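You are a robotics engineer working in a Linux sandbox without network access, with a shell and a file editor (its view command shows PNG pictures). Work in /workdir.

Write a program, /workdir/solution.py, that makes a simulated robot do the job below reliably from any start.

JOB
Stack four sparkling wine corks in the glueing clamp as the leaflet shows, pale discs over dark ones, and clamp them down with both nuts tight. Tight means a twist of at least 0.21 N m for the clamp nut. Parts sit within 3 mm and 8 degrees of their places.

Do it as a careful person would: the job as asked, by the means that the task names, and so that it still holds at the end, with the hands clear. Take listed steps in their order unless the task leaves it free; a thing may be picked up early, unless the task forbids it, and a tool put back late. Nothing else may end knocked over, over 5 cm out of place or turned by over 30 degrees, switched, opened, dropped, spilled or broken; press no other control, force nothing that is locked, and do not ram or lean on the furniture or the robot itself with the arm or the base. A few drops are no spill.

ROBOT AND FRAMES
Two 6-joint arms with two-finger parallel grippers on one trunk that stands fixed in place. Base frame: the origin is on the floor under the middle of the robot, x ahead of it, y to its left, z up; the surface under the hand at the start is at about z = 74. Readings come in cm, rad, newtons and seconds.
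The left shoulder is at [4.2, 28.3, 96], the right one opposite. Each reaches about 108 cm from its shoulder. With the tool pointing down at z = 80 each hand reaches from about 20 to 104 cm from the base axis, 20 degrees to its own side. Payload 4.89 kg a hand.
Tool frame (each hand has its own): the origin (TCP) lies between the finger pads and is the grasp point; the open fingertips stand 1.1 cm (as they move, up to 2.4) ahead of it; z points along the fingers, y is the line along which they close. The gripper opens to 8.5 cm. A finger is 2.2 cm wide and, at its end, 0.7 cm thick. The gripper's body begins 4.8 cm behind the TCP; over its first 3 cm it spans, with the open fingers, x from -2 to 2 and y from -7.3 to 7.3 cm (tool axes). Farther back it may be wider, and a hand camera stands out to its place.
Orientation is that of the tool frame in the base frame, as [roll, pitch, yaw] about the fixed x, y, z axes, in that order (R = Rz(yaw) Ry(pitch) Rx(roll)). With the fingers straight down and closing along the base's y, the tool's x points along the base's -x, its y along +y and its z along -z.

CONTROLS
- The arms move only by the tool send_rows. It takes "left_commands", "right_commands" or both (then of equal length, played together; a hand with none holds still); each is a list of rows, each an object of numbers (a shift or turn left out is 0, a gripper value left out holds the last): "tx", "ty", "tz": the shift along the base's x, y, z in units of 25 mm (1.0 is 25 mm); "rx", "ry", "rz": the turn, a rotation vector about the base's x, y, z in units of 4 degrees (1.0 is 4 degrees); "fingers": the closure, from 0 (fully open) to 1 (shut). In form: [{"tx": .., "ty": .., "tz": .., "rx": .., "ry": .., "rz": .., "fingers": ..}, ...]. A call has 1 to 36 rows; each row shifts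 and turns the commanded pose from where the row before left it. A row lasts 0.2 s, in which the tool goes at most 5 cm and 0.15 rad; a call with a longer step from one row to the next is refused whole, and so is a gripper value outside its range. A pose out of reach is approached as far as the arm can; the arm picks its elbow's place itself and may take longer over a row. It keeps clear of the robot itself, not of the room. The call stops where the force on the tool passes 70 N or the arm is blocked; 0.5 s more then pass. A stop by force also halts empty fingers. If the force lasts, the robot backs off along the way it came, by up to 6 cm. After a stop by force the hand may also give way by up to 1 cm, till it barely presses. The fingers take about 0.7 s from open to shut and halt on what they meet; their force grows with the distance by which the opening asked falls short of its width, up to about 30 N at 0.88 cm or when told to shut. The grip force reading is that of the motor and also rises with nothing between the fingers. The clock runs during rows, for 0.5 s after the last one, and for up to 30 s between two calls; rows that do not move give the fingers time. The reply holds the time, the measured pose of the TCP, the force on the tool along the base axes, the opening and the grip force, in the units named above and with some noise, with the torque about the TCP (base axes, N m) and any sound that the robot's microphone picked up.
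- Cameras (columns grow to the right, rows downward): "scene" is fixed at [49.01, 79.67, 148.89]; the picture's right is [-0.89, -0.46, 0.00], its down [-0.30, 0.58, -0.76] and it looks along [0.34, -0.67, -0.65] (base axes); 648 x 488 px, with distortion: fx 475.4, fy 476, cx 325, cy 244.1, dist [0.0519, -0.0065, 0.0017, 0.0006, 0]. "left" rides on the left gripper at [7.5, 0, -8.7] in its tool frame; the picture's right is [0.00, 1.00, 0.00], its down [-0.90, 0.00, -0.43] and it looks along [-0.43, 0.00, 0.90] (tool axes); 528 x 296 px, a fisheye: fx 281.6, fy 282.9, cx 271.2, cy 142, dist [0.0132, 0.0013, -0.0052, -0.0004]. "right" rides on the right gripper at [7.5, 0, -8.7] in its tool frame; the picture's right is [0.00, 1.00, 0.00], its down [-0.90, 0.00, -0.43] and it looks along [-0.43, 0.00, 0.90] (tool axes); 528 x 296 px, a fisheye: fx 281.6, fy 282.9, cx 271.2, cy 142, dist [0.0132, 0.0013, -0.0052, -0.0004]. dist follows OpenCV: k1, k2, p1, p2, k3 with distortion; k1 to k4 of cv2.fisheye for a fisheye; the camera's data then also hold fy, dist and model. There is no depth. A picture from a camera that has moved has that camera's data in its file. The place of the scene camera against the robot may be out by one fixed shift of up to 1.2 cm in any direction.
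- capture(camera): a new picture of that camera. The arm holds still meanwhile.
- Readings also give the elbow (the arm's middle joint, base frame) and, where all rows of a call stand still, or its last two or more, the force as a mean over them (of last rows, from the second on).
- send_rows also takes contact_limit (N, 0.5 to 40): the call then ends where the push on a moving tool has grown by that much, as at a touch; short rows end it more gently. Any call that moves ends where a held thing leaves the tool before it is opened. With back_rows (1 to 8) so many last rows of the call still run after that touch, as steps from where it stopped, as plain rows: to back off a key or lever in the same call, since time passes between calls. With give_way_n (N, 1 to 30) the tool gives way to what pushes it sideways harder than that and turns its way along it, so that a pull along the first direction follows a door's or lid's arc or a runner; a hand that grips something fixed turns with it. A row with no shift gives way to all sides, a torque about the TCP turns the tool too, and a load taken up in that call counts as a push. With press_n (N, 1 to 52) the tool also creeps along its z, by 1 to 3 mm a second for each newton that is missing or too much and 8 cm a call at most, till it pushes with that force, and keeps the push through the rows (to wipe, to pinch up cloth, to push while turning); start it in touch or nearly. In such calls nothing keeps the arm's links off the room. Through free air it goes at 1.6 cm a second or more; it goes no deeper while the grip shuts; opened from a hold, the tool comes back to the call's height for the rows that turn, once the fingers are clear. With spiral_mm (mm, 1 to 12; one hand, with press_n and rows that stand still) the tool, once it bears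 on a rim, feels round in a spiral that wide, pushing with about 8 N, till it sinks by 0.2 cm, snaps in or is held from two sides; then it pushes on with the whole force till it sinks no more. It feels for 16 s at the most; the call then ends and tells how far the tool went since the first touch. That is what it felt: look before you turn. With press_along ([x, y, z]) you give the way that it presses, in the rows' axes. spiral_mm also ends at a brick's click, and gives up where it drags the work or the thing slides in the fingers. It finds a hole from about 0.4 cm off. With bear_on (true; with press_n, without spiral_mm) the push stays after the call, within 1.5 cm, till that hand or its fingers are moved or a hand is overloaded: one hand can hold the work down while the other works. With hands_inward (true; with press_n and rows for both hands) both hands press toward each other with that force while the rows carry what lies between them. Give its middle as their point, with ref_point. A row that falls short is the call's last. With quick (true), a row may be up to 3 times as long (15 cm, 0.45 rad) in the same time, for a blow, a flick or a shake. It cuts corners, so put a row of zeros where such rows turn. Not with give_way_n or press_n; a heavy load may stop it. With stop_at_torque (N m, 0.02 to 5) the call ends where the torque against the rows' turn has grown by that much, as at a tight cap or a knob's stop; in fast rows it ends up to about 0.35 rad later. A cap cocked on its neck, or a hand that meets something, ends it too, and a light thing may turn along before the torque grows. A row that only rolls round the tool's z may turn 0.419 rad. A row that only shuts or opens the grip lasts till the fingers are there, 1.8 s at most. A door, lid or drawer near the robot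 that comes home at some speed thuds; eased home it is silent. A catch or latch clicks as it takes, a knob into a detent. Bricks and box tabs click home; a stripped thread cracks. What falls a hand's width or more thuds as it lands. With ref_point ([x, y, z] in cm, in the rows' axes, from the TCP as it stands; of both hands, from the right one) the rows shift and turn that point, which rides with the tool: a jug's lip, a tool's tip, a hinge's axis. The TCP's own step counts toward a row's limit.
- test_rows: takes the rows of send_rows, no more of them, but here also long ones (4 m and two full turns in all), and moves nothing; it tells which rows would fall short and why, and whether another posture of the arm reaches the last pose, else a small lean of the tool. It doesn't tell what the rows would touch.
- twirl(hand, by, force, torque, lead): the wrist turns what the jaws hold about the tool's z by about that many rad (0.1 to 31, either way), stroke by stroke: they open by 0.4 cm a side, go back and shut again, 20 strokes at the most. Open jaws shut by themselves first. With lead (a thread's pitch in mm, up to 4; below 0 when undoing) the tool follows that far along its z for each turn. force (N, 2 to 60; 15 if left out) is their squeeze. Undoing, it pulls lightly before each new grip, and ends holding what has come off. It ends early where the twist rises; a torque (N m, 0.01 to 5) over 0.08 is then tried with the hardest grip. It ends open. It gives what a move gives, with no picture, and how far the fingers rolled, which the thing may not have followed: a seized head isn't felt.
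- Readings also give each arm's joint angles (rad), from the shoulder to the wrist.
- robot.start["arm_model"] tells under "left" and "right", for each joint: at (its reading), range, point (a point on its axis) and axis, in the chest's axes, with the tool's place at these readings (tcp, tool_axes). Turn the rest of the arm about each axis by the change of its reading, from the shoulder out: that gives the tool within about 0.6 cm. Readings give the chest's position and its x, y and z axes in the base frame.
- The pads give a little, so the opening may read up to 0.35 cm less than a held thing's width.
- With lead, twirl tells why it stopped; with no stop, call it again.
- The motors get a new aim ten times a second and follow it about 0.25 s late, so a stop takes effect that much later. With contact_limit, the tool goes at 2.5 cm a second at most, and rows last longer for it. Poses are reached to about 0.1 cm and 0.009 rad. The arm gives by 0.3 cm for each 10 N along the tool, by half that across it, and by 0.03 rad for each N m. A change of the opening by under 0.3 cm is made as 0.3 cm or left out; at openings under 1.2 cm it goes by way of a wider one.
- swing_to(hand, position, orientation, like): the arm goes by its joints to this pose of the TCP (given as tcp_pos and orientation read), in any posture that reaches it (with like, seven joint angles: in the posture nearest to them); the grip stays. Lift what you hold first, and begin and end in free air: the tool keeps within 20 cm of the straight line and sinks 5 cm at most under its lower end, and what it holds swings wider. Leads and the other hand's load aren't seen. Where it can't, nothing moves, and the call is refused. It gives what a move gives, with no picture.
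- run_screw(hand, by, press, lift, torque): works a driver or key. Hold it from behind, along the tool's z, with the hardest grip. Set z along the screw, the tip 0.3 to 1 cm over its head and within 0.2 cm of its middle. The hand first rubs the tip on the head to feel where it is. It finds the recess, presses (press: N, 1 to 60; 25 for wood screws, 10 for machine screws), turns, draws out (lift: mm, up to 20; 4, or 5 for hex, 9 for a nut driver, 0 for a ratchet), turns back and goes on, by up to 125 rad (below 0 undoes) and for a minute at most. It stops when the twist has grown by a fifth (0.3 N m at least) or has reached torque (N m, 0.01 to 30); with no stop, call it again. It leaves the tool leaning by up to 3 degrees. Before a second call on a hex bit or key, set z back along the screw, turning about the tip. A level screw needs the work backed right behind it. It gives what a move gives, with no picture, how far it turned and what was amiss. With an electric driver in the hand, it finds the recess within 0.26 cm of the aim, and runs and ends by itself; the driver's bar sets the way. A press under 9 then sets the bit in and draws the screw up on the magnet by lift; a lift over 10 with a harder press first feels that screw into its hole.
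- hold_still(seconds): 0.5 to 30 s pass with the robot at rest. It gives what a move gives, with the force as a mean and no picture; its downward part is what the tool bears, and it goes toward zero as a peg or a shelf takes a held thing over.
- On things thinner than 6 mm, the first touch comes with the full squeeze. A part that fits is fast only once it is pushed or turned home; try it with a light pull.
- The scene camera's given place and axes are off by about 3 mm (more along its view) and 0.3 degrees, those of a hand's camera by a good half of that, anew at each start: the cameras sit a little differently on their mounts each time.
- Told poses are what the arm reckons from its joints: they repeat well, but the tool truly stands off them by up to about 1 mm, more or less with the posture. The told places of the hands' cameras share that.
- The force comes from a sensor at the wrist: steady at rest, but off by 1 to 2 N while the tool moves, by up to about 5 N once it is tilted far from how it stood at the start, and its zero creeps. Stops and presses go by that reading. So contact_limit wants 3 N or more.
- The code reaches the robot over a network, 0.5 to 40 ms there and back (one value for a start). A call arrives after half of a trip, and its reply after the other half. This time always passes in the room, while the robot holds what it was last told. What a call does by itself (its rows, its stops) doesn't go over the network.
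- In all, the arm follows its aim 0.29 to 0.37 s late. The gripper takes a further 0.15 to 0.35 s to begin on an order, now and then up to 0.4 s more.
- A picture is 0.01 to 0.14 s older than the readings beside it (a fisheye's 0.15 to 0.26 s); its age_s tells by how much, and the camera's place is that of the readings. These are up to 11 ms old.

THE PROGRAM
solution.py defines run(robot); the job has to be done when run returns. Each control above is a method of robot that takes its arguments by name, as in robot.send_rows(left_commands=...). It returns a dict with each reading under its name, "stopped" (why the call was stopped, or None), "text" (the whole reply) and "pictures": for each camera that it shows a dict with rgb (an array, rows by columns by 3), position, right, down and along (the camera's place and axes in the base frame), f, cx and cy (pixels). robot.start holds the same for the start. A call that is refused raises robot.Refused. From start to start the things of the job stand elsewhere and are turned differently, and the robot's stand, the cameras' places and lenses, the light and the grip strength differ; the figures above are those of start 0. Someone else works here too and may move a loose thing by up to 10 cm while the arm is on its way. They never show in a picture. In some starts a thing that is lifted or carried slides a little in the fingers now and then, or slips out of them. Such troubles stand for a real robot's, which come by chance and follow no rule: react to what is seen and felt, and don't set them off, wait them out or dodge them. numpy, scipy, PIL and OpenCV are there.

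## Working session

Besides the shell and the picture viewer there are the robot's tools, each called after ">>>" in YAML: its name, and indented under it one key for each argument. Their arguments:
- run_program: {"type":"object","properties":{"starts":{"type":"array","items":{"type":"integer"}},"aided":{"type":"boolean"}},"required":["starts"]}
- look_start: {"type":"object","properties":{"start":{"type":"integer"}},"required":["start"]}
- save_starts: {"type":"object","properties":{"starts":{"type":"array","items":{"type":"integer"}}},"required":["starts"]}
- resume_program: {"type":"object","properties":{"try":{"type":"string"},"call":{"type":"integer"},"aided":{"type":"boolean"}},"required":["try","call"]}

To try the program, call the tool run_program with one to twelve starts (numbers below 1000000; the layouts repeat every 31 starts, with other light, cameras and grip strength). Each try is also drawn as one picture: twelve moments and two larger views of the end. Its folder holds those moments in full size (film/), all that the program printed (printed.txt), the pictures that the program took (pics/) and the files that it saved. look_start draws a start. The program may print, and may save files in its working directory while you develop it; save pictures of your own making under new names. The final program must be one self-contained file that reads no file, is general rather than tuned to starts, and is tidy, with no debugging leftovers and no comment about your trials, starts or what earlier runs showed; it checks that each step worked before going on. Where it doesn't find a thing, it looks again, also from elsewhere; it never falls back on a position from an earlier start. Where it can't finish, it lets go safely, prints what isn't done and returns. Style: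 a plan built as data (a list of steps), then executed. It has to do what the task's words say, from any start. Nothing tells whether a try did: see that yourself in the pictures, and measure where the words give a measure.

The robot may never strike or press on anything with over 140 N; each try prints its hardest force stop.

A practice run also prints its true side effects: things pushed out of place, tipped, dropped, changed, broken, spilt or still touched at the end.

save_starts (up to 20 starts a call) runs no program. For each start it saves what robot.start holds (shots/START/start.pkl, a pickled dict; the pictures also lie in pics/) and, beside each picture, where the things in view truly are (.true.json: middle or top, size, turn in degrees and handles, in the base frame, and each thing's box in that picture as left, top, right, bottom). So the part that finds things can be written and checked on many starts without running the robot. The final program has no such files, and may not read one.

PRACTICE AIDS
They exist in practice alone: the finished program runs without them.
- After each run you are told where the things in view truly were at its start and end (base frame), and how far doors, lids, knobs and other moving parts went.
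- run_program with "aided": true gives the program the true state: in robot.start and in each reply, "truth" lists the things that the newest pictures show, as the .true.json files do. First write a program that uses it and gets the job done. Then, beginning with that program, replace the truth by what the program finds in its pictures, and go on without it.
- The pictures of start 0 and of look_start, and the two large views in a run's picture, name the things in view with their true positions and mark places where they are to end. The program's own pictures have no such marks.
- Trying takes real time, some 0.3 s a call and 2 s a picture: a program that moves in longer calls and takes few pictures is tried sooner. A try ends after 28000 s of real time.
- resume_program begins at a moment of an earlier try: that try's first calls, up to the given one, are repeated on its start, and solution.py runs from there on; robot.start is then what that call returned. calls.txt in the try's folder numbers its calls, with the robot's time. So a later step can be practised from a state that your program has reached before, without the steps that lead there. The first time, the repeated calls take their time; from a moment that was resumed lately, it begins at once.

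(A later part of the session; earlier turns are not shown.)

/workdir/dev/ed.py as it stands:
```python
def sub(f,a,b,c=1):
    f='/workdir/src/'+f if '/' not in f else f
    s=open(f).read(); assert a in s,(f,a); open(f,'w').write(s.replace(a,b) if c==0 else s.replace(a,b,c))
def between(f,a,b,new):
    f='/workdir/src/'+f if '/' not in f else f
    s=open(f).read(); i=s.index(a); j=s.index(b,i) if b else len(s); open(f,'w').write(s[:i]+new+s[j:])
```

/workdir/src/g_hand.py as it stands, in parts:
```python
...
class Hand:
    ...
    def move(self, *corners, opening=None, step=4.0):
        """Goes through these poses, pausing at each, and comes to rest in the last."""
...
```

>>> run_program:
  starts: [2,7,8,13,14,15,16,19,23,26,27,29]
  aided: true

```text
start 2: the program ran to its end; ended at 693 s after 320 calls; force stops 0; side effects: none; picture: runs/020_start2/film.png
truly, at the start (base frame, cm): clamp base middle [95.6, 12.4, 79.5], turned 101.0 degrees; cork body middle [91.6, 45.1, 76.2], turned -72.0 degrees; dark cork disc middle [80.1, -15.8, 76.1], turned -105.0 degrees; pale cork disc middle [73.9, -14.2, 76.1], turned -105.0 degrees; press pad middle [93.2, -7.2, 75.2], turned -35.0 degrees; cork body middle [89.3, 51.9, 76.2], turned -72.0 degrees; dark cork disc middle [78.7, -21.3, 76.1], turned -105.0 degrees; pale cork disc middle [72.5, -19.6, 76.1], turned -105.0 degrees; press pad middle [89.8, -28.4, 75.2], turned -34.0 degrees; cork body middle [85.1, 42.9, 76.2], turned -72.0 degrees; dark cork disc middle [77.3, -26.7, 76.1], turned -105.0 degrees; pale cork disc middle [71.1, -25.1, 76.1], turned -105.0 degrees; press pad middle [89.1, -23.0, 75.2], turned -12.0 degrees; cork body middle [82.9, 49.8, 76.2], turned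 -72.0 degrees; dark cork disc middle [75.9, -32.1, 76.1], turned -105.0 degrees; pale cork disc middle [69.7, -30.5, 76.1], turned -105.0 degrees
truly, at the end (base frame, cm): clamp base middle [88.1, 15.1, 79.5], turned 80.0 degrees; cork body middle [91.7, 45.0, 76.2], turned -71.0 degrees; dark cork disc middle [80.1, -15.8, 76.1], turned -105.0 degrees; pale cork disc middle [73.9, -14.2, 76.1], turned -105.0 degrees; press pad middle [93.2, -7.2, 75.2], turned -35.0 degrees; cork body middle [88.9, 20.7, 82.0], turned -110.0 degrees; dark cork disc middle [78.7, -21.3, 76.1], turned -105.0 degrees; pale cork disc middle [72.5, -19.6, 76.1], turned -105.0 degrees; press pad middle [89.8, -28.4, 75.2], turned -34.0 degrees; cork body middle [85.1, 42.9, 76.2], turned -72.0 degrees; dark cork disc middle [77.3, -26.7, 76.1], turned -105.0 degrees; pale cork disc middle [71.1, -25.1, 76.1], turned -105.0 degrees; press pad middle [89.1, -23.0, 75.2], turned -12.0 degrees; cork body middle [89.6, 23.4, 77.2], turned -76.0 degrees; dark cork disc middle [75.9, -32.1, 76.1], turned -105.0 degrees; pale cork disc middle [69.7, -30.5, 76.1], turned -105.0 degrees
bring the clamp within reach: the right hand did not arrive: it fell short
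put a body into cage 1: the part slipped out of the fingers
put a body into cage 2: the body does not go in
put a body into cage 2: the body does not go in
put a body into cage 2: the body does not go in
put a body into cage 2: the body does not go in
put a body into cage 2: the body does not go in
Not done: put a body into cage 2; put a body into cage 3; put a body into cage 4; put a dark disc into cage 1; put a dark disc into cage 2; put a dark disc into cage 3; put a dark disc into cage 4; put a pale disc into cage 1; put a pale disc into cage 2; put a pale disc into cage 3; put a pale disc into cage 4; put a pad into cage 1; put a pad into cage 2; put a pad into cage 3; put a pad into cage 4; keep the clamp within reach; lay the bar on the pads; set a nut on stud 1; set a nut on stud 2; run nut 1 down; run nut 2 down; tighten both nuts; take the hands clear
calls 320 clock 692.9 shots 104

start 7: the program ran to its end; ended at 983 s after 480 calls; force stops 0; side effects: none; picture: runs/020_start7/film.png
truly, at the start (base frame, cm): clamp base middle [90.6, 15.9, 79.5], turned 83.0 degrees; cork body middle [75.8, 42.1, 76.2], turned -97.0 degrees; dark cork disc middle [88.8, -7.8, 76.1], turned -96.0 degrees; pale cork disc middle [82.5, -7.2, 76.1], turned -96.0 degrees; press pad middle [66.4, -21.0, 75.2], turned 63.0 degrees; cork body middle [76.6, 49.3, 76.2], turned -97.0 degrees; dark cork disc middle [88.3, -13.4, 76.1], turned -96.0 degrees; pale cork disc middle [81.9, -12.8, 76.1], turned -96.0 degrees; press pad middle [95.8, -11.1, 75.2], turned 26.0 degrees; cork body middle [69.0, 43.0, 76.2], turned -97.0 degrees; dark cork disc middle [87.8, -19.0, 76.1], turned -96.0 degrees; pale cork disc middle [81.4, -18.3, 76.1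], turned -96.0 degrees; press pad middle [83.7, -33.4, 75.2], turned -117.0 degrees; cork body middle [69.9, 50.1, 76.2], turned -97.0 degrees; dark cork disc middle [87.2, -24.5, 76.1], turned -96.0 degrees; pale cork disc middle [80.8, -23.9, 76.1], turned -96.0 degrees
truly, at the end (base frame, cm): clamp base middle [89.2, 16.6, 79.5], turned 76.0 degrees; cork body middle [88.5, 13.9, 77.2], turned -100.0 degrees; dark cork disc middle [89.8, 19.4, 79.3], turned -142.0 degrees; pale cork disc middle [91.1, 24.8, 79.9], turned -101.0 degrees; press pad middle [91.2, 24.8, 81.4], turned 59.0 degrees; cork body middle [91.2, 24.8, 77.2], turned -100.0 degrees; dark cork disc middle [88.5, 13.9, 79.3], turned -140.0 degrees; pale cork disc middle [89.8, 19.4, 79.9], turned -152.0 degrees; press pad middle [89.8, 19.3, 81.4], turned -46.0 degrees; cork body middle [87.2, 8.4, 77.2], turned -103.0 degrees; dark cork disc middle [87.2, 8.5, 79.3], turned -159.0 degrees; pale cork disc middle [88.5, 13.9, 79.9], turned -130.0 degrees; press pad middle [83.7, -33.4, 75.2], turned -117.0 degrees; cork body middle [89.8, 19.3, 77.2], turned -103.0 degrees; pale cork disc middle [87.2, 8.5, 79.9], turned -140.0 degrees; press pad middle [104.5, -22.2, 75.2], turned 170.0 degrees
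put a body into cage 2: the base is not where it was
put a body into cage 2: the base is not where it was
put a body into cage 2: the base is not where it was
put a pad into cage 3: the base is not where it was
put a pad into cage 3: the base is not where it was
put a pad into cage 3: the base is not where it was
put a pad into cage 3: the base is not where it was
put a pad into cage 3: the base is not where it was
Not done: put a pad into cage 3; put a pad into cage 4; keep the clamp within reach; lay the bar on the pads; set a nut on stud 1; set a nut on stud 2; run nut 1 down; run nut 2 down; tighten both nuts; take the hands clear
calls 480 clock 982.9 shots 143

start 8: the program ran to its end; ended at 854 s after 453 calls; force stops 0; side effects: none; picture: runs/020_start8/film.png
truly, at the start (base frame, cm): clamp base middle [82.3, 11.1, 79.5], turned -90.0 degrees; cork body middle [83.8, 45.1, 76.2], turned -66.0 degrees; dark cork disc middle [76.1, -11.4, 76.1], turned -83.0 degrees; pale cork disc middle [69.7, -12.1, 76.1], turned -83.0 degrees; press pad middle [92.5, 12.1, 75.2], turned -135.0 degrees; cork body middle [80.8, 51.6, 76.2], turned -66.0 degrees; dark cork disc middle [76.8, -16.9, 76.1], turned -83.0 degrees; pale cork disc middle [70.4, -17.7, 76.1], turned -83.0 degrees; press pad middle [69.2, 7.6, 75.2], turned 3.0 degrees; cork body middle [77.6, 42.3, 76.2], turned -66.0 degrees; dark cork disc middle [77.5, -22.5, 76.1], turned -83.0 degrees; pale cork disc middle [71.1, -23.3, 76.1], turned -83.0 degrees; press pad middle [73.6, -41.9, 75.2], turned 171.0 degrees; cork body middle [74.6, 48.8, 76.2], turned -66.0 degrees; dark cork disc middle [78.1, -28.0, 76.1], turned -83.0 degrees; pale cork disc middle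 [71.8, -28.8, 76.1], turned -83.0 degrees
truly, at the end (base frame, cm): clamp base middle [82.3, 11.2, 79.5], turned -89.0 degrees; cork body middle [82.3, 8.3, 77.2], turned -66.0 degrees; dark cork disc middle [82.2, 19.6, 79.3], turned -83.0 degrees; pale cork disc middle [82.2, 19.6, 79.9], turned -83.0 degrees; press pad middle [82.2, 19.5, 81.4], turned -157.0 degrees; cork body middle [82.2, 19.6, 77.2], turned -65.0 degrees; dark cork disc middle [82.3, 14.0, 79.3], turned -83.0 degrees; pale cork disc middle [82.3, 14.0, 79.9], turned -83.0 degrees; press pad middle [82.3, 13.9, 81.4], turned 1.0 degrees; cork body middle [82.4, 2.7, 77.2], turned -66.0 degrees; dark cork disc middle [82.3, 8.3, 79.3], turned -91.0 degrees; pale cork disc middle [82.3, 8.4, 79.9], turned -83.0 degrees; press pad middle [82.3, 8.4, 81.4], turned 2.0 degrees; cork body middle [82.3, 13.9, 77.2], turned -65.0 degrees; dark cork disc middle [82.4, 2.8, 79.3], turned -84.0 degrees; pale cork disc middle [82.3, 2.8, 79.9], turned -84.0 degrees
put a body into cage 1: the base is not where it was
put a dark disc into cage 3: the base is not where it was
put a dark disc into cage 3: the base is not where it was
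put a dark disc into cage 3: the base is not where it was
put a pad into cage 2: the base is not where it was
lay the bar on the pads: the bar is out of reach
lay the bar on the pads: the bar is out of reach
lay the bar on the pads: the bar is out of reach
lay the bar on the pads: the bar is out of reach
lay the bar on the pads: the bar is out of reach
Not done: lay the bar on the pads; set a nut on stud 1; set a nut on stud 2; run nut 1 down; run nut 2 down; tighten both nuts; take the hands clear
calls 453 clock 854.5 shots 145

start 13: the program ran to its end; ended at 867 s after 456 calls; force stops 0; side effects: none; picture: runs/020_start13/film.png
truly, at the start (base frame, cm): clamp base middle [83.0, 10.0, 79.5], turned -90.0 degrees; cork body middle [91.2, 38.8, 76.2], turned -92.0 degrees; dark cork disc middle [72.5, -13.9, 76.1], turned -83.0 degrees; pale cork disc middle [66.1, -14.7, 76.1], turned -83.0 degrees; press pad middle [99.6, -26.2, 75.2], turned -64.0 degrees; cork body middle [91.4, 46.0, 76.2], turned -92.0 degrees; dark cork disc middle [73.2, -19.5, 76.1], turned -83.0 degrees; pale cork disc middle [66.8, -20.2, 76.1], turned -83.0 degrees; press pad middle [97.4, 0.6, 75.2], turned -130.0 degrees; cork body middle [84.4, 39.0, 76.2], turned -92.0 degrees; dark cork disc middle [73.9, -25.0, 76.1], turned -83.0 degrees; pale cork disc middle [67.5, -25.8, 76.1], turned -83.0 degrees; press pad middle [93.7, -19.1, 75.2], turned -79.0 degrees; cork body middle [84.6, 46.2, 76.2], turned -92.0 degrees; dark cork disc middle [74.6, -30.6, 76.1], turned -83.0 degrees; pale cork disc middle [68.2, -31.4, 76.1], turned -83.0 degrees
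truly, at the end (base frame, cm): clamp base middle [83.0, 10.0, 79.5], turned -90.0 degrees; cork body middle [83.0, 1.6, 77.2], turned -91.0 degrees; dark cork disc middle [83.0, 18.4, 79.3], turned -84.0 degrees; pale cork disc middle [83.0, 18.4, 79.9], turned -83.0 degrees; press pad middle [83.1, 12.8, 81.4], turned 7.0 degrees; cork body middle [83.0, 12.8, 77.2], turned -91.0 degrees; dark cork disc middle [83.0, 12.8, 79.3], turned -84.0 degrees; pale cork disc middle [83.0, 12.8, 79.9], turned -83.0 degrees; press pad middle [83.1, 18.4, 81.4], turned 170.0 degrees; cork body middle [83.0, 7.2, 77.2], turned -92.0 degrees; dark cork disc middle [83.0, 1.6, 79.3], turned -84.0 degrees; pale cork disc middle [83.0, 1.6, 79.9], turned -84.0 degrees; press pad middle [83.0, 7.2, 81.4], turned -70.0 degrees; cork body middle [83.0, 18.4, 77.2], turned -91.0 degrees; dark cork disc middle [83.0, 7.2, 79.3], turned 179.0 degrees; pale cork disc middle [83.0, 7.2, 79.9], turned 166.0 degrees
put a body into cage 2: the base is not where it was
put a body into cage 2: the base is not where it was
put a body into cage 2: the base is not where it was
put a body into cage 2: the base is not where it was
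set a nut on stud 2: the nut is not where it should be
set a nut on stud 2: no loose nut is to be seen
set a nut on stud 2: no loose nut is to be seen
set a nut on stud 2: no loose nut is to be seen
set a nut on stud 2: no loose nut is to be seen
Not done: set a nut on stud 2; run nut 1 down; run nut 2 down; tighten both nuts; take the hands clear
calls 456 clock 866.8 shots 142

start 14: the program ran to its end; ended at 593 s after 295 calls; force stops 0; side effects: none; picture: runs/020_start14/film.png
truly, at the start (base frame, cm): clamp base middle [81.0, 14.3, 79.5], turned -79.0 degrees; cork body middle [87.2, 38.0, 76.2], turned -103.0 degrees; dark cork disc middle [80.2, -12.7, 76.1], turned -91.0 degrees; pale cork disc middle [73.8, -12.6, 76.1], turned -91.0 degrees; press pad middle [65.8, 1.7, 75.2], turned 115.0 degrees; cork body middle [88.8, 45.1, 76.2], turned -103.0 degrees; dark cork disc middle [80.1, -18.3, 76.1], turned -91.0 degrees; pale cork disc middle [73.7, -18.2, 76.1], turned -91.0 degrees; press pad middle [66.9, -11.6, 75.2], turned 76.0 degrees; cork body middle [80.6, 39.6, 76.2], turned -103.0 degrees; dark cork disc middle [80.0, -23.9, 76.1], turned -91.0 degrees; pale cork disc middle [73.6, -23.8, 76.1], turned -91.0 degrees; press pad middle [64.2, -24.7, 75.2], turned -114.0 degrees; cork body middle [82.2, 46.6, 76.2], turned -103.0 degrees; dark cork disc middle [79.9, -29.5, 76.1], turned -91.0 degrees; pale cork disc middle [73.5, -29.4, 76.1], turned -91.0 degrees
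truly, at the end (base frame, cm): clamp base middle [81.0, 14.3, 79.5], turned -79.0 degrees; cork body middle [82.5, 6.1, 77.2], turned -102.0 degrees; dark cork disc middle [79.4, 22.6, 79.3], turned -90.0 degrees; pale cork disc middle [73.8, -12.5, 76.1], turned -91.0 degrees; press pad middle [65.8, 1.7, 75.2], turned 115.0 degrees; cork body middle [80.4, 17.1, 77.2], turned -103.0 degrees; dark cork disc middle [80.5, 17.1, 79.3], turned -92.0 degrees; pale cork disc middle [73.7, -18.1, 76.1], turned -91.0 degrees; press pad middle [66.9, -11.6, 75.2], turned 76.0 degrees; cork body middle [81.5, 11.6, 77.2], turned -98.0 degrees; dark cork disc middle [80.0, -24.0, 76.1], turned -92.0 degrees; pale cork disc middle [73.6, -23.7, 76.1], turned -91.0 degrees; press pad middle [64.2, -24.7, 75.2], turned -114.0 degrees; cork body middle [79.4, 22.6, 77.2], turned -100.0 degrees; dark cork disc middle [79.9, -29.4, 76.1], turned -91.0 degrees; pale cork disc middle [73.5, -29.3, 76.1], turned -91.0 degrees
put a body into cage 2: the base is not where it was
put a body into cage 3: the body is not where it should be
put a dark disc into cage 3: the base is not where it was
put a dark disc into cage 3: the base is not where it was
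put a dark disc into cage 3: the base is not where it was
put a dark disc into cage 3: the base is not where it was
put a dark disc into cage 3: the base is not where it was
Not done: put a dark disc into cage 3; put a dark disc into cage 4; put a pale disc into cage 1; put a pale disc into cage 2; put a pale disc into cage 3; put a pale disc into cage 4; put a pad into cage 1; put a pad into cage 2; put a pad into cage 3; put a pad into cage 4; keep the clamp within reach; lay the bar on the pads; set a nut on stud 1; set a nut on stud 2; run nut 1 down; run nut 2 down; tighten both nuts; take the hands clear
calls 295 clock 593.1 shots 96

start 15: the program ran to its end; ended at 483 s after 240 calls; force stops 0; side effects: none; picture: runs/020_start15/film.png
truly, at the start (base frame, cm): clamp base middle [82.6, 11.4, 79.5], turned -91.0 degrees; cork body middle [78.1, 42.6, 76.2], turned -102.0 degrees; dark cork disc middle [81.2, -15.2, 76.1], turned -111.0 degrees; pale cork disc middle [75.3, -12.9, 76.1], turned -111.0 degrees; press pad middle [78.4, -38.5, 75.2], turned -33.0 degrees; cork body middle [79.7, 49.6, 76.2], turned -102.0 degrees; dark cork disc middle [79.2, -20.4, 76.1], turned -111.0 degrees; pale cork disc middle [73.3, -18.1, 76.1], turned -111.0 degrees; press pad middle [99.5, 19.5, 75.2], turned 170.0 degrees; cork body middle [71.5, 44.1, 76.2], turned -102.0 degrees; dark cork disc middle [77.2, -25.6, 76.1], turned -111.0 degrees; pale cork disc middle [71.3, -23.3, 76.1], turned -111.0 degrees; press pad middle [100.3, 3.6, 75.2], turned 0.0 degrees; cork body middle [73.0, 51.1, 76.2], turned -102.0 degrees; dark cork disc middle [75.2, -30.9, 76.1], turned -111.0 degrees; pale cork disc middle [69.3, -28.6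, 76.1], turned -111.0 degrees
truly, at the end (base frame, cm): clamp base middle [82.6, 11.4, 79.5], turned -91.0 degrees; cork body middle [82.5, 3.0, 77.2], turned -104.0 degrees; dark cork disc middle [82.7, 19.7, 79.3], turned -162.0 degrees; pale cork disc middle [75.3, -13.1, 76.1], turned -111.0 degrees; press pad middle [78.4, -38.5, 75.2], turned -33.0 degrees; cork body middle [82.6, 14.2, 77.2], turned -103.0 degrees; dark cork disc middle [82.7, 14.2, 79.3], turned -130.0 degrees; pale cork disc middle [73.3, -18.3, 76.1], turned -111.0 degrees; press pad middle [99.5, 19.5, 75.2], turned 170.0 degrees; cork body middle [82.6, 8.6, 77.2], turned -104.0 degrees; dark cork disc middle [77.2, -25.8, 76.1], turned -111.0 degrees; pale cork disc middle [71.3, -23.6, 76.1], turned -111.0 degrees; press pad middle [100.3, 3.6, 75.2], turned 0.0 degrees; cork body middle [82.7, 19.8, 77.2], turned -103.0 degrees; dark cork disc middle [75.2, -31.2, 76.1], turned -112.0 degrees; pale cork disc middle [69.3, -28.8, 76.1], turned -111.0 degrees
put a dark disc into cage 3: the base is not where it was
put a dark disc into cage 3: the base is not where it was
put a dark disc into cage 3: the base is not where it was
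put a dark disc into cage 3: the base is not where it was
put a dark disc into cage 3: the base is not where it was
Not done: put a dark disc into cage 3; put a dark disc into cage 4; put a pale disc into cage 1; put a pale disc into cage 2; put a pale disc into cage 3; put a pale disc into cage 4; put a pad into cage 1; put a pad into cage 2; put a pad into cage 3; put a pad into cage 4; keep the clamp within reach; lay the bar on the pads; set a nut on stud 1; set a nut on stud 2; run nut 1 down; run nut 2 down; tighten both nuts; take the hands clear
calls 240 clock 482.7 shots 77

start 16: the program ran to its end; ended at 653 s after 305 calls; force stops 0; side effects: none; picture: runs/020_start16/film.png
truly, at the start (base frame, cm): clamp base middle [96.9, 9.7, 79.5], turned 100.0 degrees; cork body middle [78.9, 38.7, 76.2], turned -74.0 degrees; dark cork disc middle [78.2, -13.6, 76.1], turned -81.0 degrees; pale cork disc middle [71.9, -14.6, 76.1], turned -81.0 degrees; press pad middle [78.7, 8.8, 75.2], turned -143.0 degrees; cork body middle [76.9, 45.6, 76.2], turned -74.0 degrees; dark cork disc middle [79.1, -19.1, 76.1], turned -81.0 degrees; pale cork disc middle [72.8, -20.1, 76.1], turned -81.0 degrees; press pad middle [91.4, -34.5, 75.2], turned 69.0 degrees; cork body middle [72.3, 36.9, 76.2], turned -74.0 degrees; dark cork disc middle [80.1, -24.6, 76.1], turned -81.0 degrees; pale cork disc middle [73.7, -25.7, 76.1], turned -81.0 degrees; press pad middle [92.4, -18.8, 75.2], turned -165.0 degrees; cork body middle [70.4, 43.8, 76.2], turned -74.0 degrees; dark cork disc middle [81.0, -30.1, 76.1], turned -81.0 degrees; pale cork disc middle [74.7, -31.2, 76.1], turned -81.0 degrees
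truly, at the end (base frame, cm): clamp base middle [88.6, 4.8, 79.5], turned 90.0 degrees; cork body middle [88.6, 2.0, 77.2], turned -74.0 degrees; dark cork disc middle [88.6, 13.2, 79.3], turned -78.0 degrees; pale cork disc middle [88.5, 13.2, 79.9], turned -79.0 degrees; press pad middle [88.5, 13.2, 81.4], turned -140.0 degrees; cork body middle [88.5, 13.2, 77.2], turned -72.0 degrees; dark cork disc middle [88.6, 7.6, 79.3], turned -121.0 degrees; pale cork disc middle [88.6, 7.6, 79.9], turned -78.0 degrees; press pad middle [91.4, -34.5, 75.2], turned 69.0 degrees; cork body middle [88.6, -3.6, 77.2], turned -72.0 degrees; dark cork disc middle [88.6, -3.6, 79.3], turned -80.0 degrees; pale cork disc middle [88.6, 2.0, 79.9], turned -90.0 degrees; press pad middle [92.4, -18.8, 75.2], turned -165.0 degrees; cork body middle [88.6, 7.6, 77.2], turned -72.0 degrees; dark cork disc middle [88.6, 2.0, 79.3], turned -170.0 degrees; pale cork disc middle [88.6, -3.6, 79.9], turned 31.0 degrees
put a dark disc into cage 2: the base is not where it was
put a pad into cage 1: the left hand did not arrive: it fell short
put a pad into cage 1: the left hand did not arrive: it fell short
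put a pad into cage 1: the left hand did not arrive: it fell short
put a pad into cage 1: the left hand did not arrive: it fell short
put a pad into cage 1: the left hand did not arrive: it fell short
Not done: put a pad into cage 1; put a pad into cage 2; put a pad into cage 3; put a pad into cage 4; keep the clamp within reach; lay the bar on the pads; set a nut on stud 1; set a nut on stud 2; run nut 1 down; run nut 2 down; tighten both nuts; take the hands clear
calls 305 clock 653.4 shots 86

start 19: the program ran to its end; ended at 775 s after 372 calls; force stops 0; side effects: none; picture: runs/020_start19/film.png
truly, at the start (base frame, cm): clamp base middle [92.3, 10.7, 79.5], turned -58.0 degrees; cork body middle [87.0, 42.4, 76.2], turned -71.0 degrees; dark cork disc middle [72.1, -14.3, 76.1], turned -75.0 degrees; pale cork disc middle [65.9, -15.9, 76.1], turned -75.0 degrees; press pad middle [77.4, 13.7, 75.2], turned 113.0 degrees; cork body middle [84.7, 49.3, 76.2], turned -71.0 degrees; dark cork disc middle [73.5, -19.7, 76.1], turned -75.0 degrees; pale cork disc middle [67.4, -21.3, 76.1], turned -75.0 degrees; press pad middle [91.8, -19.9, 75.2], turned -114.0 degrees; cork body middle [80.6, 40.3, 76.2], turned -71.0 degrees; dark cork disc middle [75.0, -25.1, 76.1], turned -75.0 degrees; pale cork disc middle [68.8, -26.8, 76.1], turned -75.0 degrees; press pad middle [96.7, -41.6, 75.2], turned -43.0 degrees; cork body middle [78.3, 47.1, 76.2], turned -71.0 degrees; dark cork disc middle [76.4, -30.5, 76.1], turned -75.0 degrees; pale cork disc middle [70.2, -32.2, 76.1], turned -75.0 degrees
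truly, at the end (base frame, cm): clamp base middle [85.3, 6.9, 79.5], turned -79.0 degrees; cork body middle [85.8, 4.2, 77.2], turned -78.0 degrees; dark cork disc middle [83.7, 15.2, 79.3], turned -76.0 degrees; press pad middle [83.7, 15.2, 81.4], turned 116.0 degrees; cork body middle [83.7, 15.2, 77.2], turned -70.0 degrees; pale cork disc middle [84.7, 9.7, 79.9], turned -77.0 degrees; press pad middle [91.8, -19.9, 75.2], turned -114.0 degrees; cork body middle [86.9, -1.3, 77.2], turned -70.0 degrees; pale cork disc middle [85.8, 4.2, 79.9], turned -76.0 degrees; press pad middle [96.7, -41.6, 75.2], turned -43.0 degrees; cork body middle [84.8, 9.7, 77.2], turned -70.0 degrees; pale cork disc middle [86.9, -1.3, 79.9], turned 173.0 degrees; press pad middle [91.9, -10.7, 75.2], turned 169.0 degrees; clamp bar middle [68.8, 6.6, 74.6], turned -87.0 degrees; clamp nut middle [111.5, 34.6, 74.7], turned 83.0 degrees; clamp nut middle [68.3, 34.5, 74.7], turned -173.0 degrees
put a body into cage 2: the base is not where it was
put a pad into cage 1: the left hand did not arrive: it fell short
put a pad into cage 1: the fingers did not shut on the pad
put a pad into cage 1: the fingers did not shut on the pad
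put a pad into cage 1: the fingers did not shut on the pad
put a pad into cage 1: the fingers did not shut on the pad
Not done: put a pad into cage 1; put a pad into cage 2; put a pad into cage 3; put a pad into cage 4; keep the clamp within reach; lay the bar on the pads; set a nut on stud 1; set a nut on stud 2; run nut 1 down; run nut 2 down; tighten both nuts; take the hands clear
calls 372 clock 775.3 shots 113

start 23: the program ran to its end; ended at 278 s after 100 calls; force stops 0; side effects: none; picture: runs/020_start23/film.png
truly, at the start (base frame, cm): clamp base middle [88.6, 14.1, 79.5], turned 142.0 degrees; cork body middle [83.4, 38.6, 76.2], turned -86.0 degrees; dark cork disc middle [79.3, -9.9, 76.1], turned -84.0 degrees; pale cork disc middle [72.9, -10.6, 76.1], turned -84.0 degrees; press pad middle [64.4, -21.7, 75.2], turned 172.0 degrees; cork body middle [82.9, 45.8, 76.2], turned -86.0 degrees; dark cork disc middle [79.9, -15.5, 76.1], turned -84.0 degrees; pale cork disc middle [73.5, -16.1, 76.1], turned -84.0 degrees; press pad middle [65.2, -32.6, 75.2], turned 171.0 degrees; cork body middle [76.6, 38.1, 76.2], turned -86.0 degrees; dark cork disc middle [80.4, -21.1, 76.1], turned -84.0 degrees; pale cork disc middle [74.1, -21.7, 76.1], turned -84.0 degrees; press pad middle [90.5, -21.0, 75.2], turned 178.0 degrees; cork body middle [76.1, 45.3, 76.2], turned -86.0 degrees; dark cork disc middle [81.0, -26.6, 76.1], turned -84.0 degrees; pale cork disc middle [74.6, -27.3, 76.1], turned -84.0 degrees
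truly, at the end (base frame, cm): clamp base middle [88.6, 14.1, 79.5], turned 142.0 degrees; cork body middle [83.4, 38.6, 76.2], turned -86.0 degrees; dark cork disc middle [79.3, -9.9, 76.1], turned -84.0 degrees; pale cork disc middle [72.9, -10.6, 76.1], turned -84.0 degrees; press pad middle [64.4, -21.7, 75.2], turned 172.0 degrees; cork body middle [82.9, 45.8, 76.2], turned -86.0 degrees; dark cork disc middle [79.9, -15.5, 76.1], turned -84.0 degrees; pale cork disc middle [73.5, -16.1, 76.1], turned -84.0 degrees; press pad middle [65.2, -32.6, 75.2], turned 171.0 degrees; cork body middle [76.6, 38.1, 76.2], turned -86.0 degrees; dark cork disc middle [80.4, -21.1, 76.1], turned -84.0 degrees; pale cork disc middle [74.1, -21.7, 76.1], turned -84.0 degrees; press pad middle [90.5, -21.0, 75.2], turned 178.0 degrees; cork body middle [76.1, 45.3, 76.2], turned -86.0 degrees; dark cork disc middle [81.0, -26.6, 76.1], turned -84.0 degrees; pale cork disc middle [74.6, -27.3, 76.1], turned -84.0 degrees
bring the clamp within reach: there is no room to bring the clamp within reach
bring the clamp within reach: there is no room to bring the clamp within reach
bring the clamp within reach: there is no room to bring the clamp within reach
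bring the clamp within reach: there is no room to bring the clamp within reach
bring the clamp within reach: there is no room to bring the clamp within reach
Not done: bring the clamp within reach; put a body into cage 1; put a body into cage 2; put a body into cage 3; put a body into cage 4; put a dark disc into cage 1; put a dark disc into cage 2; put a dark disc into cage 3; put a dark disc into cage 4; put a pale disc into cage 1; put a pale disc into cage 2; put a pale disc into cage 3; put a pale disc into cage 4; put a pad into cage 1; put a pad into cage 2; put a pad into cage 3; put a pad into cage 4; keep the clamp within reach; lay the bar on the pads; set a nut on stud 1; set a nut on stud 2; run nut 1 down; run nut 2 down; tighten both nuts; take the hands clear
calls 100 clock 278.1 shots 43

start 26: the program ran to its end; ended at 1035 s after 523 calls; force stops 0; side effects: glue pad on the floor; picture: runs/020_start26/film.png
truly, at the start (base frame, cm): clamp base middle [84.4, 12.0, 79.5], turned -90.0 degrees; cork body middle [89.3, 43.4, 76.2], turned -85.0 degrees; dark cork disc middle [76.2, -13.2, 76.1], turned -74.0 degrees; pale cork disc middle [70.0, -14.9, 76.1], turned -74.0 degrees; press pad middle [78.3, -41.3, 75.2], turned -30.0 degrees; cork body middle [88.7, 50.5, 76.2], turned -85.0 degrees; dark cork disc middle [77.7, -18.6, 76.1], turned -74.0 degrees; pale cork disc middle [71.5, -20.3, 76.1], turned -74.0 degrees; press pad middle [71.6, 7.4, 75.2], turned 45.0 degrees; cork body middle [82.5, 42.8, 76.2], turned -85.0 degrees; dark cork disc middle [79.2, -24.0, 76.1], turned -74.0 degrees; pale cork disc middle [73.0, -25.7, 76.1], turned -74.0 degrees; press pad middle [66.7, -3.9, 75.2], turned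 90.0 degrees; cork body middle [81.9, 50.0, 76.2], turned -85.0 degrees; dark cork disc middle [80.7, -29.4, 76.1], turned -74.0 degrees; pale cork disc middle [74.5, -31.1, 76.1], turned -74.0 degrees
truly, at the end (base frame, cm): clamp base middle [84.4, 12.0, 79.5], turned -90.0 degrees; cork body middle [84.4, 9.2, 77.2], turned -89.0 degrees; dark cork disc middle [84.3, 20.4, 79.3], turned -72.0 degrees; pale cork disc middle [84.3, 20.4, 79.9], turned -72.0 degrees; press pad middle [84.5, 9.2, 81.4], turned 171.0 degrees; cork body middle [84.4, 20.4, 77.2], turned -85.0 degrees; dark cork disc middle [84.4, 14.8, 79.3], turned -113.0 degrees; pale cork disc middle [84.4, 14.8, 79.9], turned -70.0 degrees; press pad middle [84.4, 20.4, 81.4], turned 46.0 degrees; cork body middle [84.5, 3.6, 77.2], turned -86.0 degrees; dark cork disc middle [84.5, 3.6, 79.3], turned -73.0 degrees; pale cork disc middle [84.4, 9.2, 79.9], turned -72.0 degrees; press pad middle [84.4, 14.8, 81.4], turned 91.0 degrees; cork body middle [84.4, 14.8, 77.2], turned -85.0 degrees; dark cork disc middle [84.4, 9.2, 79.3], turned -161.0 degrees; pale cork disc middle [84.5, 3.6, 79.9], turned -179.0 degrees
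put a body into cage 2: the base is not where it was
put a body into cage 3: the base is not where it was
put a dark disc into cage 3: the base is not where it was
put a dark disc into cage 3: the base is not where it was
put a dark disc into cage 3: the base is not where it was
put a dark disc into cage 3: the base is not where it was
put a pad into cage 4: the part slipped out of the fingers
put a pad into cage 4: the right hand did not arrive: it fell short
put a pad into cage 4: the right hand did not arrive: it fell short
put a pad into cage 4: the right hand did not arrive: it fell short
put a pad into cage 4: the right hand did not arrive: it fell short
Not done: put a pad into cage 4; keep the clamp within reach; lay the bar on the pads; set a nut on stud 1; set a nut on stud 2; run nut 1 down; run nut 2 down; tighten both nuts; take the hands clear
calls 523 clock 1034.9 shots 161

start 27: the program ran to its end; ended at 1306 s after 480 calls; force stops 0; side effects: none; picture: runs/020_start27/film.png
truly, at the start (base frame, cm): clamp base middle [90.9, 5.6, 79.5], turned -85.0 degrees; cork body middle [75.5, 37.9, 76.2], turned -97.0 degrees; dark cork disc middle [78.3, -14.1, 76.1], turned -89.0 degrees; pale cork disc middle [71.9, -14.2, 76.1], turned -89.0 degrees; press pad middle [78.8, 1.8, 75.2], turned 105.0 degrees; cork body middle [76.5, 45.0, 76.2], turned -97.0 degrees; dark cork disc middle [78.4, -19.7, 76.1], turned -89.0 degrees; pale cork disc middle [72.0, -19.8, 76.1], turned -89.0 degrees; press pad middle [94.4, -36.2, 75.2], turned 30.0 degrees; cork body middle [68.8, 38.7, 76.2], turned -97.0 degrees; dark cork disc middle [78.5, -25.3, 76.1], turned -89.0 degrees; pale cork disc middle [72.1, -25.4, 76.1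], turned -89.0 degrees; press pad middle [64.5, -9.7, 75.2], turned 148.0 degrees; cork body middle [69.7, 45.9, 76.2], turned -97.0 degrees; dark cork disc middle [78.6, -30.9, 76.1], turned -89.0 degrees; pale cork disc middle [72.2, -31.0, 76.1], turned -89.0 degrees
truly, at the end (base frame, cm): clamp base middle [88.5, 4.7, 79.5], turned -91.0 degrees; cork body middle [88.4, -3.7, 77.2], turned -99.0 degrees; dark cork disc middle [88.6, 13.1, 79.3], turned -90.0 degrees; pale cork disc middle [88.7, 13.1, 79.9], turned -92.0 degrees; press pad middle [88.7, 13.1, 81.4], turned 104.0 degrees; cork body middle [88.6, 7.5, 77.2], turned -98.0 degrees; dark cork disc middle [88.6, 7.5, 79.3], turned -128.0 degrees; pale cork disc middle [88.6, 7.5, 79.9], turned -90.0 degrees; press pad middle [88.4, -3.6, 81.3], turned 159.0 degrees; cork body middle [88.4, 1.9, 77.2], turned -98.0 degrees; dark cork disc middle [88.3, -3.7, 79.3], turned -91.0 degrees; pale cork disc middle [88.5, 1.9, 79.8], turned -128.0 degrees; press pad middle [88.6, 7.6, 81.3], turned 153.0 degrees; cork body middle [88.7, 13.1, 77.2], turned -98.0 degrees; dark cork disc middle [88.5, 1.9, 79.3], turned 10.0 degrees; pale cork disc middle [88.3, -3.7, 79.8], turned 10.0 degrees
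put a dark disc into cage 3: the base is not where it was
Done: four corks are stacked and both nuts are tight.
calls 480 clock 1305.8 shots 117

start 29: the program ran to its end; ended at 298 s after 100 calls; force stops 0; side effects: none; picture: runs/020_start29/film.png
truly, at the start (base frame, cm): clamp base middle [86.0, 20.4, 79.5], turned 170.0 degrees; cork body middle [75.3, 39.3, 76.2], turned -91.0 degrees; dark cork disc middle [80.7, -1.7, 76.1], turned -83.0 degrees; pale cork disc middle [74.4, -2.5, 76.1], turned -83.0 degrees; press pad middle [84.4, 7.2, 75.2], turned 166.0 degrees; cork body middle [75.4, 46.5, 76.2], turned -91.0 degrees; dark cork disc middle [81.4, -7.3, 76.1], turned -83.0 degrees; pale cork disc middle [75.1, -8.1, 76.1], turned -83.0 degrees; press pad middle [91.2, -0.4, 75.2], turned 162.0 degrees; cork body middle [68.5, 39.5, 76.2], turned -91.0 degrees; dark cork disc middle [82.1, -12.8, 76.1], turned -83.0 degrees; pale cork disc middle [75.7, -13.6, 76.1], turned -83.0 degrees; press pad middle [91.7, -27.1, 75.2], turned -125.0 degrees; cork body middle [68.6, 46.7, 76.2], turned -91.0 degrees; dark cork disc middle [82.8, -18.4, 76.1], turned -83.0 degrees; pale cork disc middle [76.4, -19.2, 76.1], turned -83.0 degrees
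truly, at the end (base frame, cm): clamp base middle [86.0, 20.4, 79.5], turned 170.0 degrees; cork body middle [75.3, 39.3, 76.2], turned -91.0 degrees; dark cork disc middle [80.7, -1.7, 76.1], turned -83.0 degrees; pale cork disc middle [74.4, -2.5, 76.1], turned -83.0 degrees; press pad middle [84.4, 7.2, 75.2], turned 166.0 degrees; cork body middle [75.4, 46.5, 76.2], turned -91.0 degrees; dark cork disc middle [81.4, -7.3, 76.1], turned -83.0 degrees; pale cork disc middle [75.1, -8.1, 76.1], turned -83.0 degrees; press pad middle [91.2, -0.4, 75.2], turned 162.0 degrees; cork body middle [68.5, 39.5, 76.2], turned -91.0 degrees; dark cork disc middle [82.1, -12.8, 76.1], turned -83.0 degrees; pale cork disc middle [75.7, -13.6, 76.1], turned -83.0 degrees; press pad middle [91.7, -27.1, 75.2], turned -125.0 degrees; cork body middle [68.6, 46.7, 76.2], turned -91.0 degrees; dark cork disc middle [82.8, -18.4, 76.1], turned -83.0 degrees; pale cork disc middle [76.4, -19.2, 76.1], turned -83.0 degrees
bring the clamp within reach: there is no room to bring the clamp within reach
bring the clamp within reach: there is no room to bring the clamp within reach
bring the clamp within reach: there is no room to bring the clamp within reach
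bring the clamp within reach: there is no room to bring the clamp within reach
bring the clamp within reach: there is no room to bring the clamp within reach
Not done: bring the clamp within reach; put a body into cage 1; put a body into cage 2; put a body into cage 3; put a body into cage 4; put a dark disc into cage 1; put a dark disc into cage 2; put a dark disc into cage 3; put a dark disc into cage 4; put a pale disc into cage 1; put a pale disc into cage 2; put a pale disc into cage 3; put a pale disc into cage 4; put a pad into cage 1; put a pad into cage 2; put a pad into cage 3; put a pad into cage 4; keep the clamp within reach; lay the bar on the pads; set a nut on stud 1; set a nut on stud 2; run nut 1 down; run nut 2 down; tighten both nuts; take the hands clear
calls 100 clock 298.1 shots 43
```

```bash
cd /workdir
for r in 7 14 15 26; do grep -h "NOTE slab base 2" runs/020_start$r/log.txt | awk '{printf "%s ", $5}'; echo; done; for r in 2 26; do grep -B7 -A1 "left the tool\|held thing" runs/020_start$r/log.txt | cut -c1-200 | grep -v "shot"; done
```

```text
0.95 0.68 0.79 0.0 0.07 0.0 0.5 0.54 0.75 0.92 0.69 0.78 0.66 0.89 0.69 0.62 0.72 0.94 0.8 0.0 0.0 0.0 0.0 0.0 
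0.81 0.07 0.92 0.81 0.94 0.83 0.93 0.0 0.0 0.0 0.0 0.0 
0.75 0.83 0.77 0.81 0.75 0.68 0.0 0.0 0.0 0.0 0.0 
0.64 0.0 0.77 0.0 0.93 0.92 0.69 0.92 0.0 0.0 0.0 0.0 0.46 0.7 0.74 0.81 0.81 0.63 0.82 0.75 0.6 0.32 
  #91 t197.6 l grip<hold<take<fetch 1r  [90.51, 50.82, 78.16] y-99.8 l-0.0 F[0.4, -0.2, 0.3] w2.79
  #92 t199.2 l move<take<fetch<install 4r  [90.5, 50.79, 84.1] y-99.8 l-0.0 F[0.1, 0.0, -0.1] w2.79
  #93 t202.8 l move<travel<go<install 14r  [89.58, 23.26, 86.32] y-99.8 l-0.0 F[0.1, 0.0, 0.7] w2.79
NOTE slab base 2 0.88 [88.21 15.03] 80.37 [-0.02 -0.01]
  #95 t204.6 l feel<install<perform<perform_ 18r contact_limit=6.0 [89.67, 23.35, 84.82] y-99.8 l-0.0 F[0.3, 0.0, 1.5] w2.75 STOP stopped in row 7 (left hand): the force on the tool changed 
NOTE short 5.69
  #96 t216.1 l work_in<install<perform<perform_ 3r press_n=8.0 press_along=[0.0, 0.0, -1.0] spiral_mm=3.5 [89.25, 23.07, 84.31] y-100.8 l-0.1 F[0.3, 0.7, 0.2] w0.0 STOP stopped in row 3 (left hand): t
TROUBLE the part slipped out of the fingers
NOTE part pad 0.85 1.0 0.71 [-0.1  -0.07]
STEP put a pad into cage 4 call 399
  #400 t801.2 r move<travel<go<take 15r  [92.89, -21.51, 83.5] y-89.8 l-10.3 F[-0.2, -0.2, -0.3] w2.6
NOTE part pad 0.69 1.0 0.72 [-0.15 -0.2 ]
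  #402 t804.8 r feel<take<fetch<install 15r contact_limit=6.0 [92.7, -21.7, 77.49] y-89.8 l-9.8 F[-0.3, -0.5, 0.0] w2.6
  #403 t806.0 r grip<hold<take<fetch 1r  [92.7, -21.7, 77.5] y-90.3 l-9.8 F[-0.1, -0.5, 0.1] w1.53
  #404 t807.5 r move<take<fetch<install 4r  [92.71, -21.69, 83.51] y-89.8 l-9.8 F[-0.6, -0.2, -0.5] w0.0 STOP stopped in row 4 (right hand): the held thing left the tool;
TROUBLE the part slipped out of the fingers
```

```bash
cd /workdir && for r in 2 16 19 26; do grep -m1 -B3 "TROUBLE.*did not arrive" runs/020_start$r/log.txt | cut -c1-200; done;  grep -m1 -B6 "TROUBLE.*did not shut" runs/020_start19/log.txt | cut -c1-200; grep -m1 -B9 "TROUBLE.*nut is not" runs/020_start13/log.txt | cut -c1-200; python3 dev/sum.py "nut|bar|tigh" 020_start27 | cut -c1-700
```

```text
  #62 t140.4 l move<release<bring_within_reach<perform 4r  [90.3, 27.66, 88.32] y-25.9 l0.1 F[0.6, -0.4, 0.0] w1.97
  #63 t142.2 r grip<release<bring_within_reach<perform 1r  [83.97, 2.75, 80.4] y-7.2 l29.4 F[-0.3, -0.1, 0.4] w1.84
  #64 t143.7 r move<release<bring_within_reach<perform 4r  [84.05, 2.9, 88.54] y-6.7 l30.2 F[-0.8, 0.2, -0.2] w1.84
TROUBLE the right hand did not arrive: it fell short
NOTE spiral -0.29 [0.13 0.29]
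  #275 t606.6 l grip<release<install<perform 1r  [88.43, 13.4, 83.38] y90.5 l-1.1 F[0.5, -0.4, 0.1] w2.6
  #276 t607.8 l move<release<install<perform 3r  [88.25, 13.24, 85.15] y90.5 l-1.4 F[-0.7, 0.2, 0.4] w2.6
TROUBLE the left hand did not arrive: it fell short
NOTE spiral -0.32 [ 0.16 -0.04]
  #271 t588.6 l grip<release<install<perform 1r  [83.7, 15.32, 83.36] y101.2 l-0.6 F[-0.4, -0.4, 0.1] w2.61
  #272 t589.8 l move<release<install<perform 3r  [83.92, 15.17, 85.17] y101.2 l-1.0 F[-0.2, -0.5, -0.7] w2.61
TROUBLE the left hand did not arrive: it fell short
  #427 t849.0 r feel<take<fetch<install 15r contact_limit=6.0 [92.34, -21.64, 77.64] y-89.9 l-9.9 F[-0.8, -0.3, 3.6] w2.65
  #428 t850.6 r grip<hold<take<fetch 1r  [92.52, -21.66, 78.14] y-90.1 l-9.9 F[1.6, -0.8, 11.1] w1.27
  #429 t852.0 r move<take<fetch<install 4r  [92.23, -21.64, 82.8] y-90.0 l-10.3 F[-0.2, 0.0, -0.5] w0.92
TROUBLE the right hand did not arrive: it fell short
NOTE slab base 1 0.89 [85.51  6.94] 101.04 [ 0.07 -0.02]
  #293 t627.9 l move<travel<go<take 15r  [68.46, -26.36, 84.41] y-80.1 l10.1 F[-0.5, -0.4, 0.0] w2.65
  #294 shot 85 left look<part_below<take<fetch
NOTE part pad 0.28 1.0 0.31 [ 0.09 -0.98]
  #295 t631.6 l feel<take<fetch<install 15r contact_limit=6.0 [68.5, -27.33, 78.26] y-80.1 l10.1 F[-0.6, -0.4, 0.1] w2.65
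  #296 t632.8 l grip<hold<take<fetch 1r  [68.52, -27.32, 78.31] y-80.0 l9.8 F[-0.6, -0.5, 0.7] w0.0
TROUBLE the fingers did not shut on the pad
NOTE slab base 2 0.3 [83.21  9.95] 90.03 [ 0.01 -0.03]
  #385 t766.8 l feel<install<perform<perform_ 5r contact_limit=6.0 [81.61, -2.58, 87.34] y-10.1 l47.1 F[-0.2, 1.5, -2.8] w3.04 STOP stopped in row 5 (left hand): the force on the tool changed 
NOTE short 0.35
  #386 t773.7 l work_in<install<perform<perform_ 3r press_n=8.0 press_along=[0.0, 0.0, -1.0] spiral_mm=3.5 [81.62, -2.6, 86.98] y-10.2 l48.9 F[-0.4, 1.1, -1.9] w2.94 STOP stopped in row 3 (left hand):
NOTE spiral -0.03 [-0.02  0.1 ]
  #387 t774.9 l grip<release<install<perform 1r  [81.62, -2.6, 86.98] y-10.2 l48.9 F[-0.2, 1.0, -2.5] w4.06
  #388 t776.1 l move<release<install<perform 3r  [81.64, -2.58, 88.97] y-10.3 l48.6 F[-0.1, 1.3, -2.4] w4.06
  #389 shot 113 left look<part_below<install<perform
NOTE part nut 0.68 0.0 0.76 [-0.11  0.01]
TROUBLE the nut is not where it should be
== 020_start27
lay the bar on the pads@293: bar1(1.0,86.32) bar2(0.84,86.17) bas2(0.55,89.31) <l10 85.67S> short 0.39 <l10 work_in<instal 85.67S> spiral 0.39 [0.01 0.17] 
set a nut on stud 1@307: P(0.85,1.0,0.83,d0.14) bas2(0.9,89.24) <l0 87.18S> short 0.23 P(0.73,1.0,0.72,d0.08) 
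set a nut on stud 2@318: P(0.82,1.0,0.75,d0.03) bas2(0.55,89.23) <l20 87.21S> short 0.07 P(0.67,1.0,0.79,d0.11) 
run nut 1 down@329: bas2(0.91,89.25) gap 12.8 85.87 0.82 bas2(0.91,89.28) T(14.5,14.50,-) bas2(0.91,89.26) gap 12.8 85.6 0.54 bas2(0.9,89.28) T(14.5,14.50,-) bas2(0.87,89.24) gap 12.8 85.3 0.21 bas2(0.9,89.25) T(9.04,9.041,-) bas2(0.9,89.28) gap 12.8 85.1 0.0 
run nut 2 down@384: bas2(0.51,89.17) gap -12.8 85.83 0.72 bas2(0.51,89.29) T(14.5,14.50,-) bas2(0.51,89.27) gap -12.8 85.51 0.4 bas2(0.51,89.37) T(14.5,14.50,-) bas2(0.51,89.36) gap -12.8 85.21 0.08 
tighten both nuts@425: bas2(0.51,89.35) T(2.5,2.496,-) bas2(0.9,89.26) <l-0 turn_nut<tight 86.41S> bas2(0.51,89.18) T(2.5,2.496,-) bas2(0.91,89.28) <l0 turn_nut<tight 86.39S> bas2(0.51,89.25) T(2.5,2.496,-) bas2(0.9,89.26) <l-0 turn_nut<tight 86.45S> bas2(0.51,89.22) <r-0 turn_nut<tight 86.48S> bas2(0.9,89.26) <l-0 turn_nut<tight 86.5S> bas2(0.51,89.18) <r-0 turn_nut<tight 86.45S> 
```

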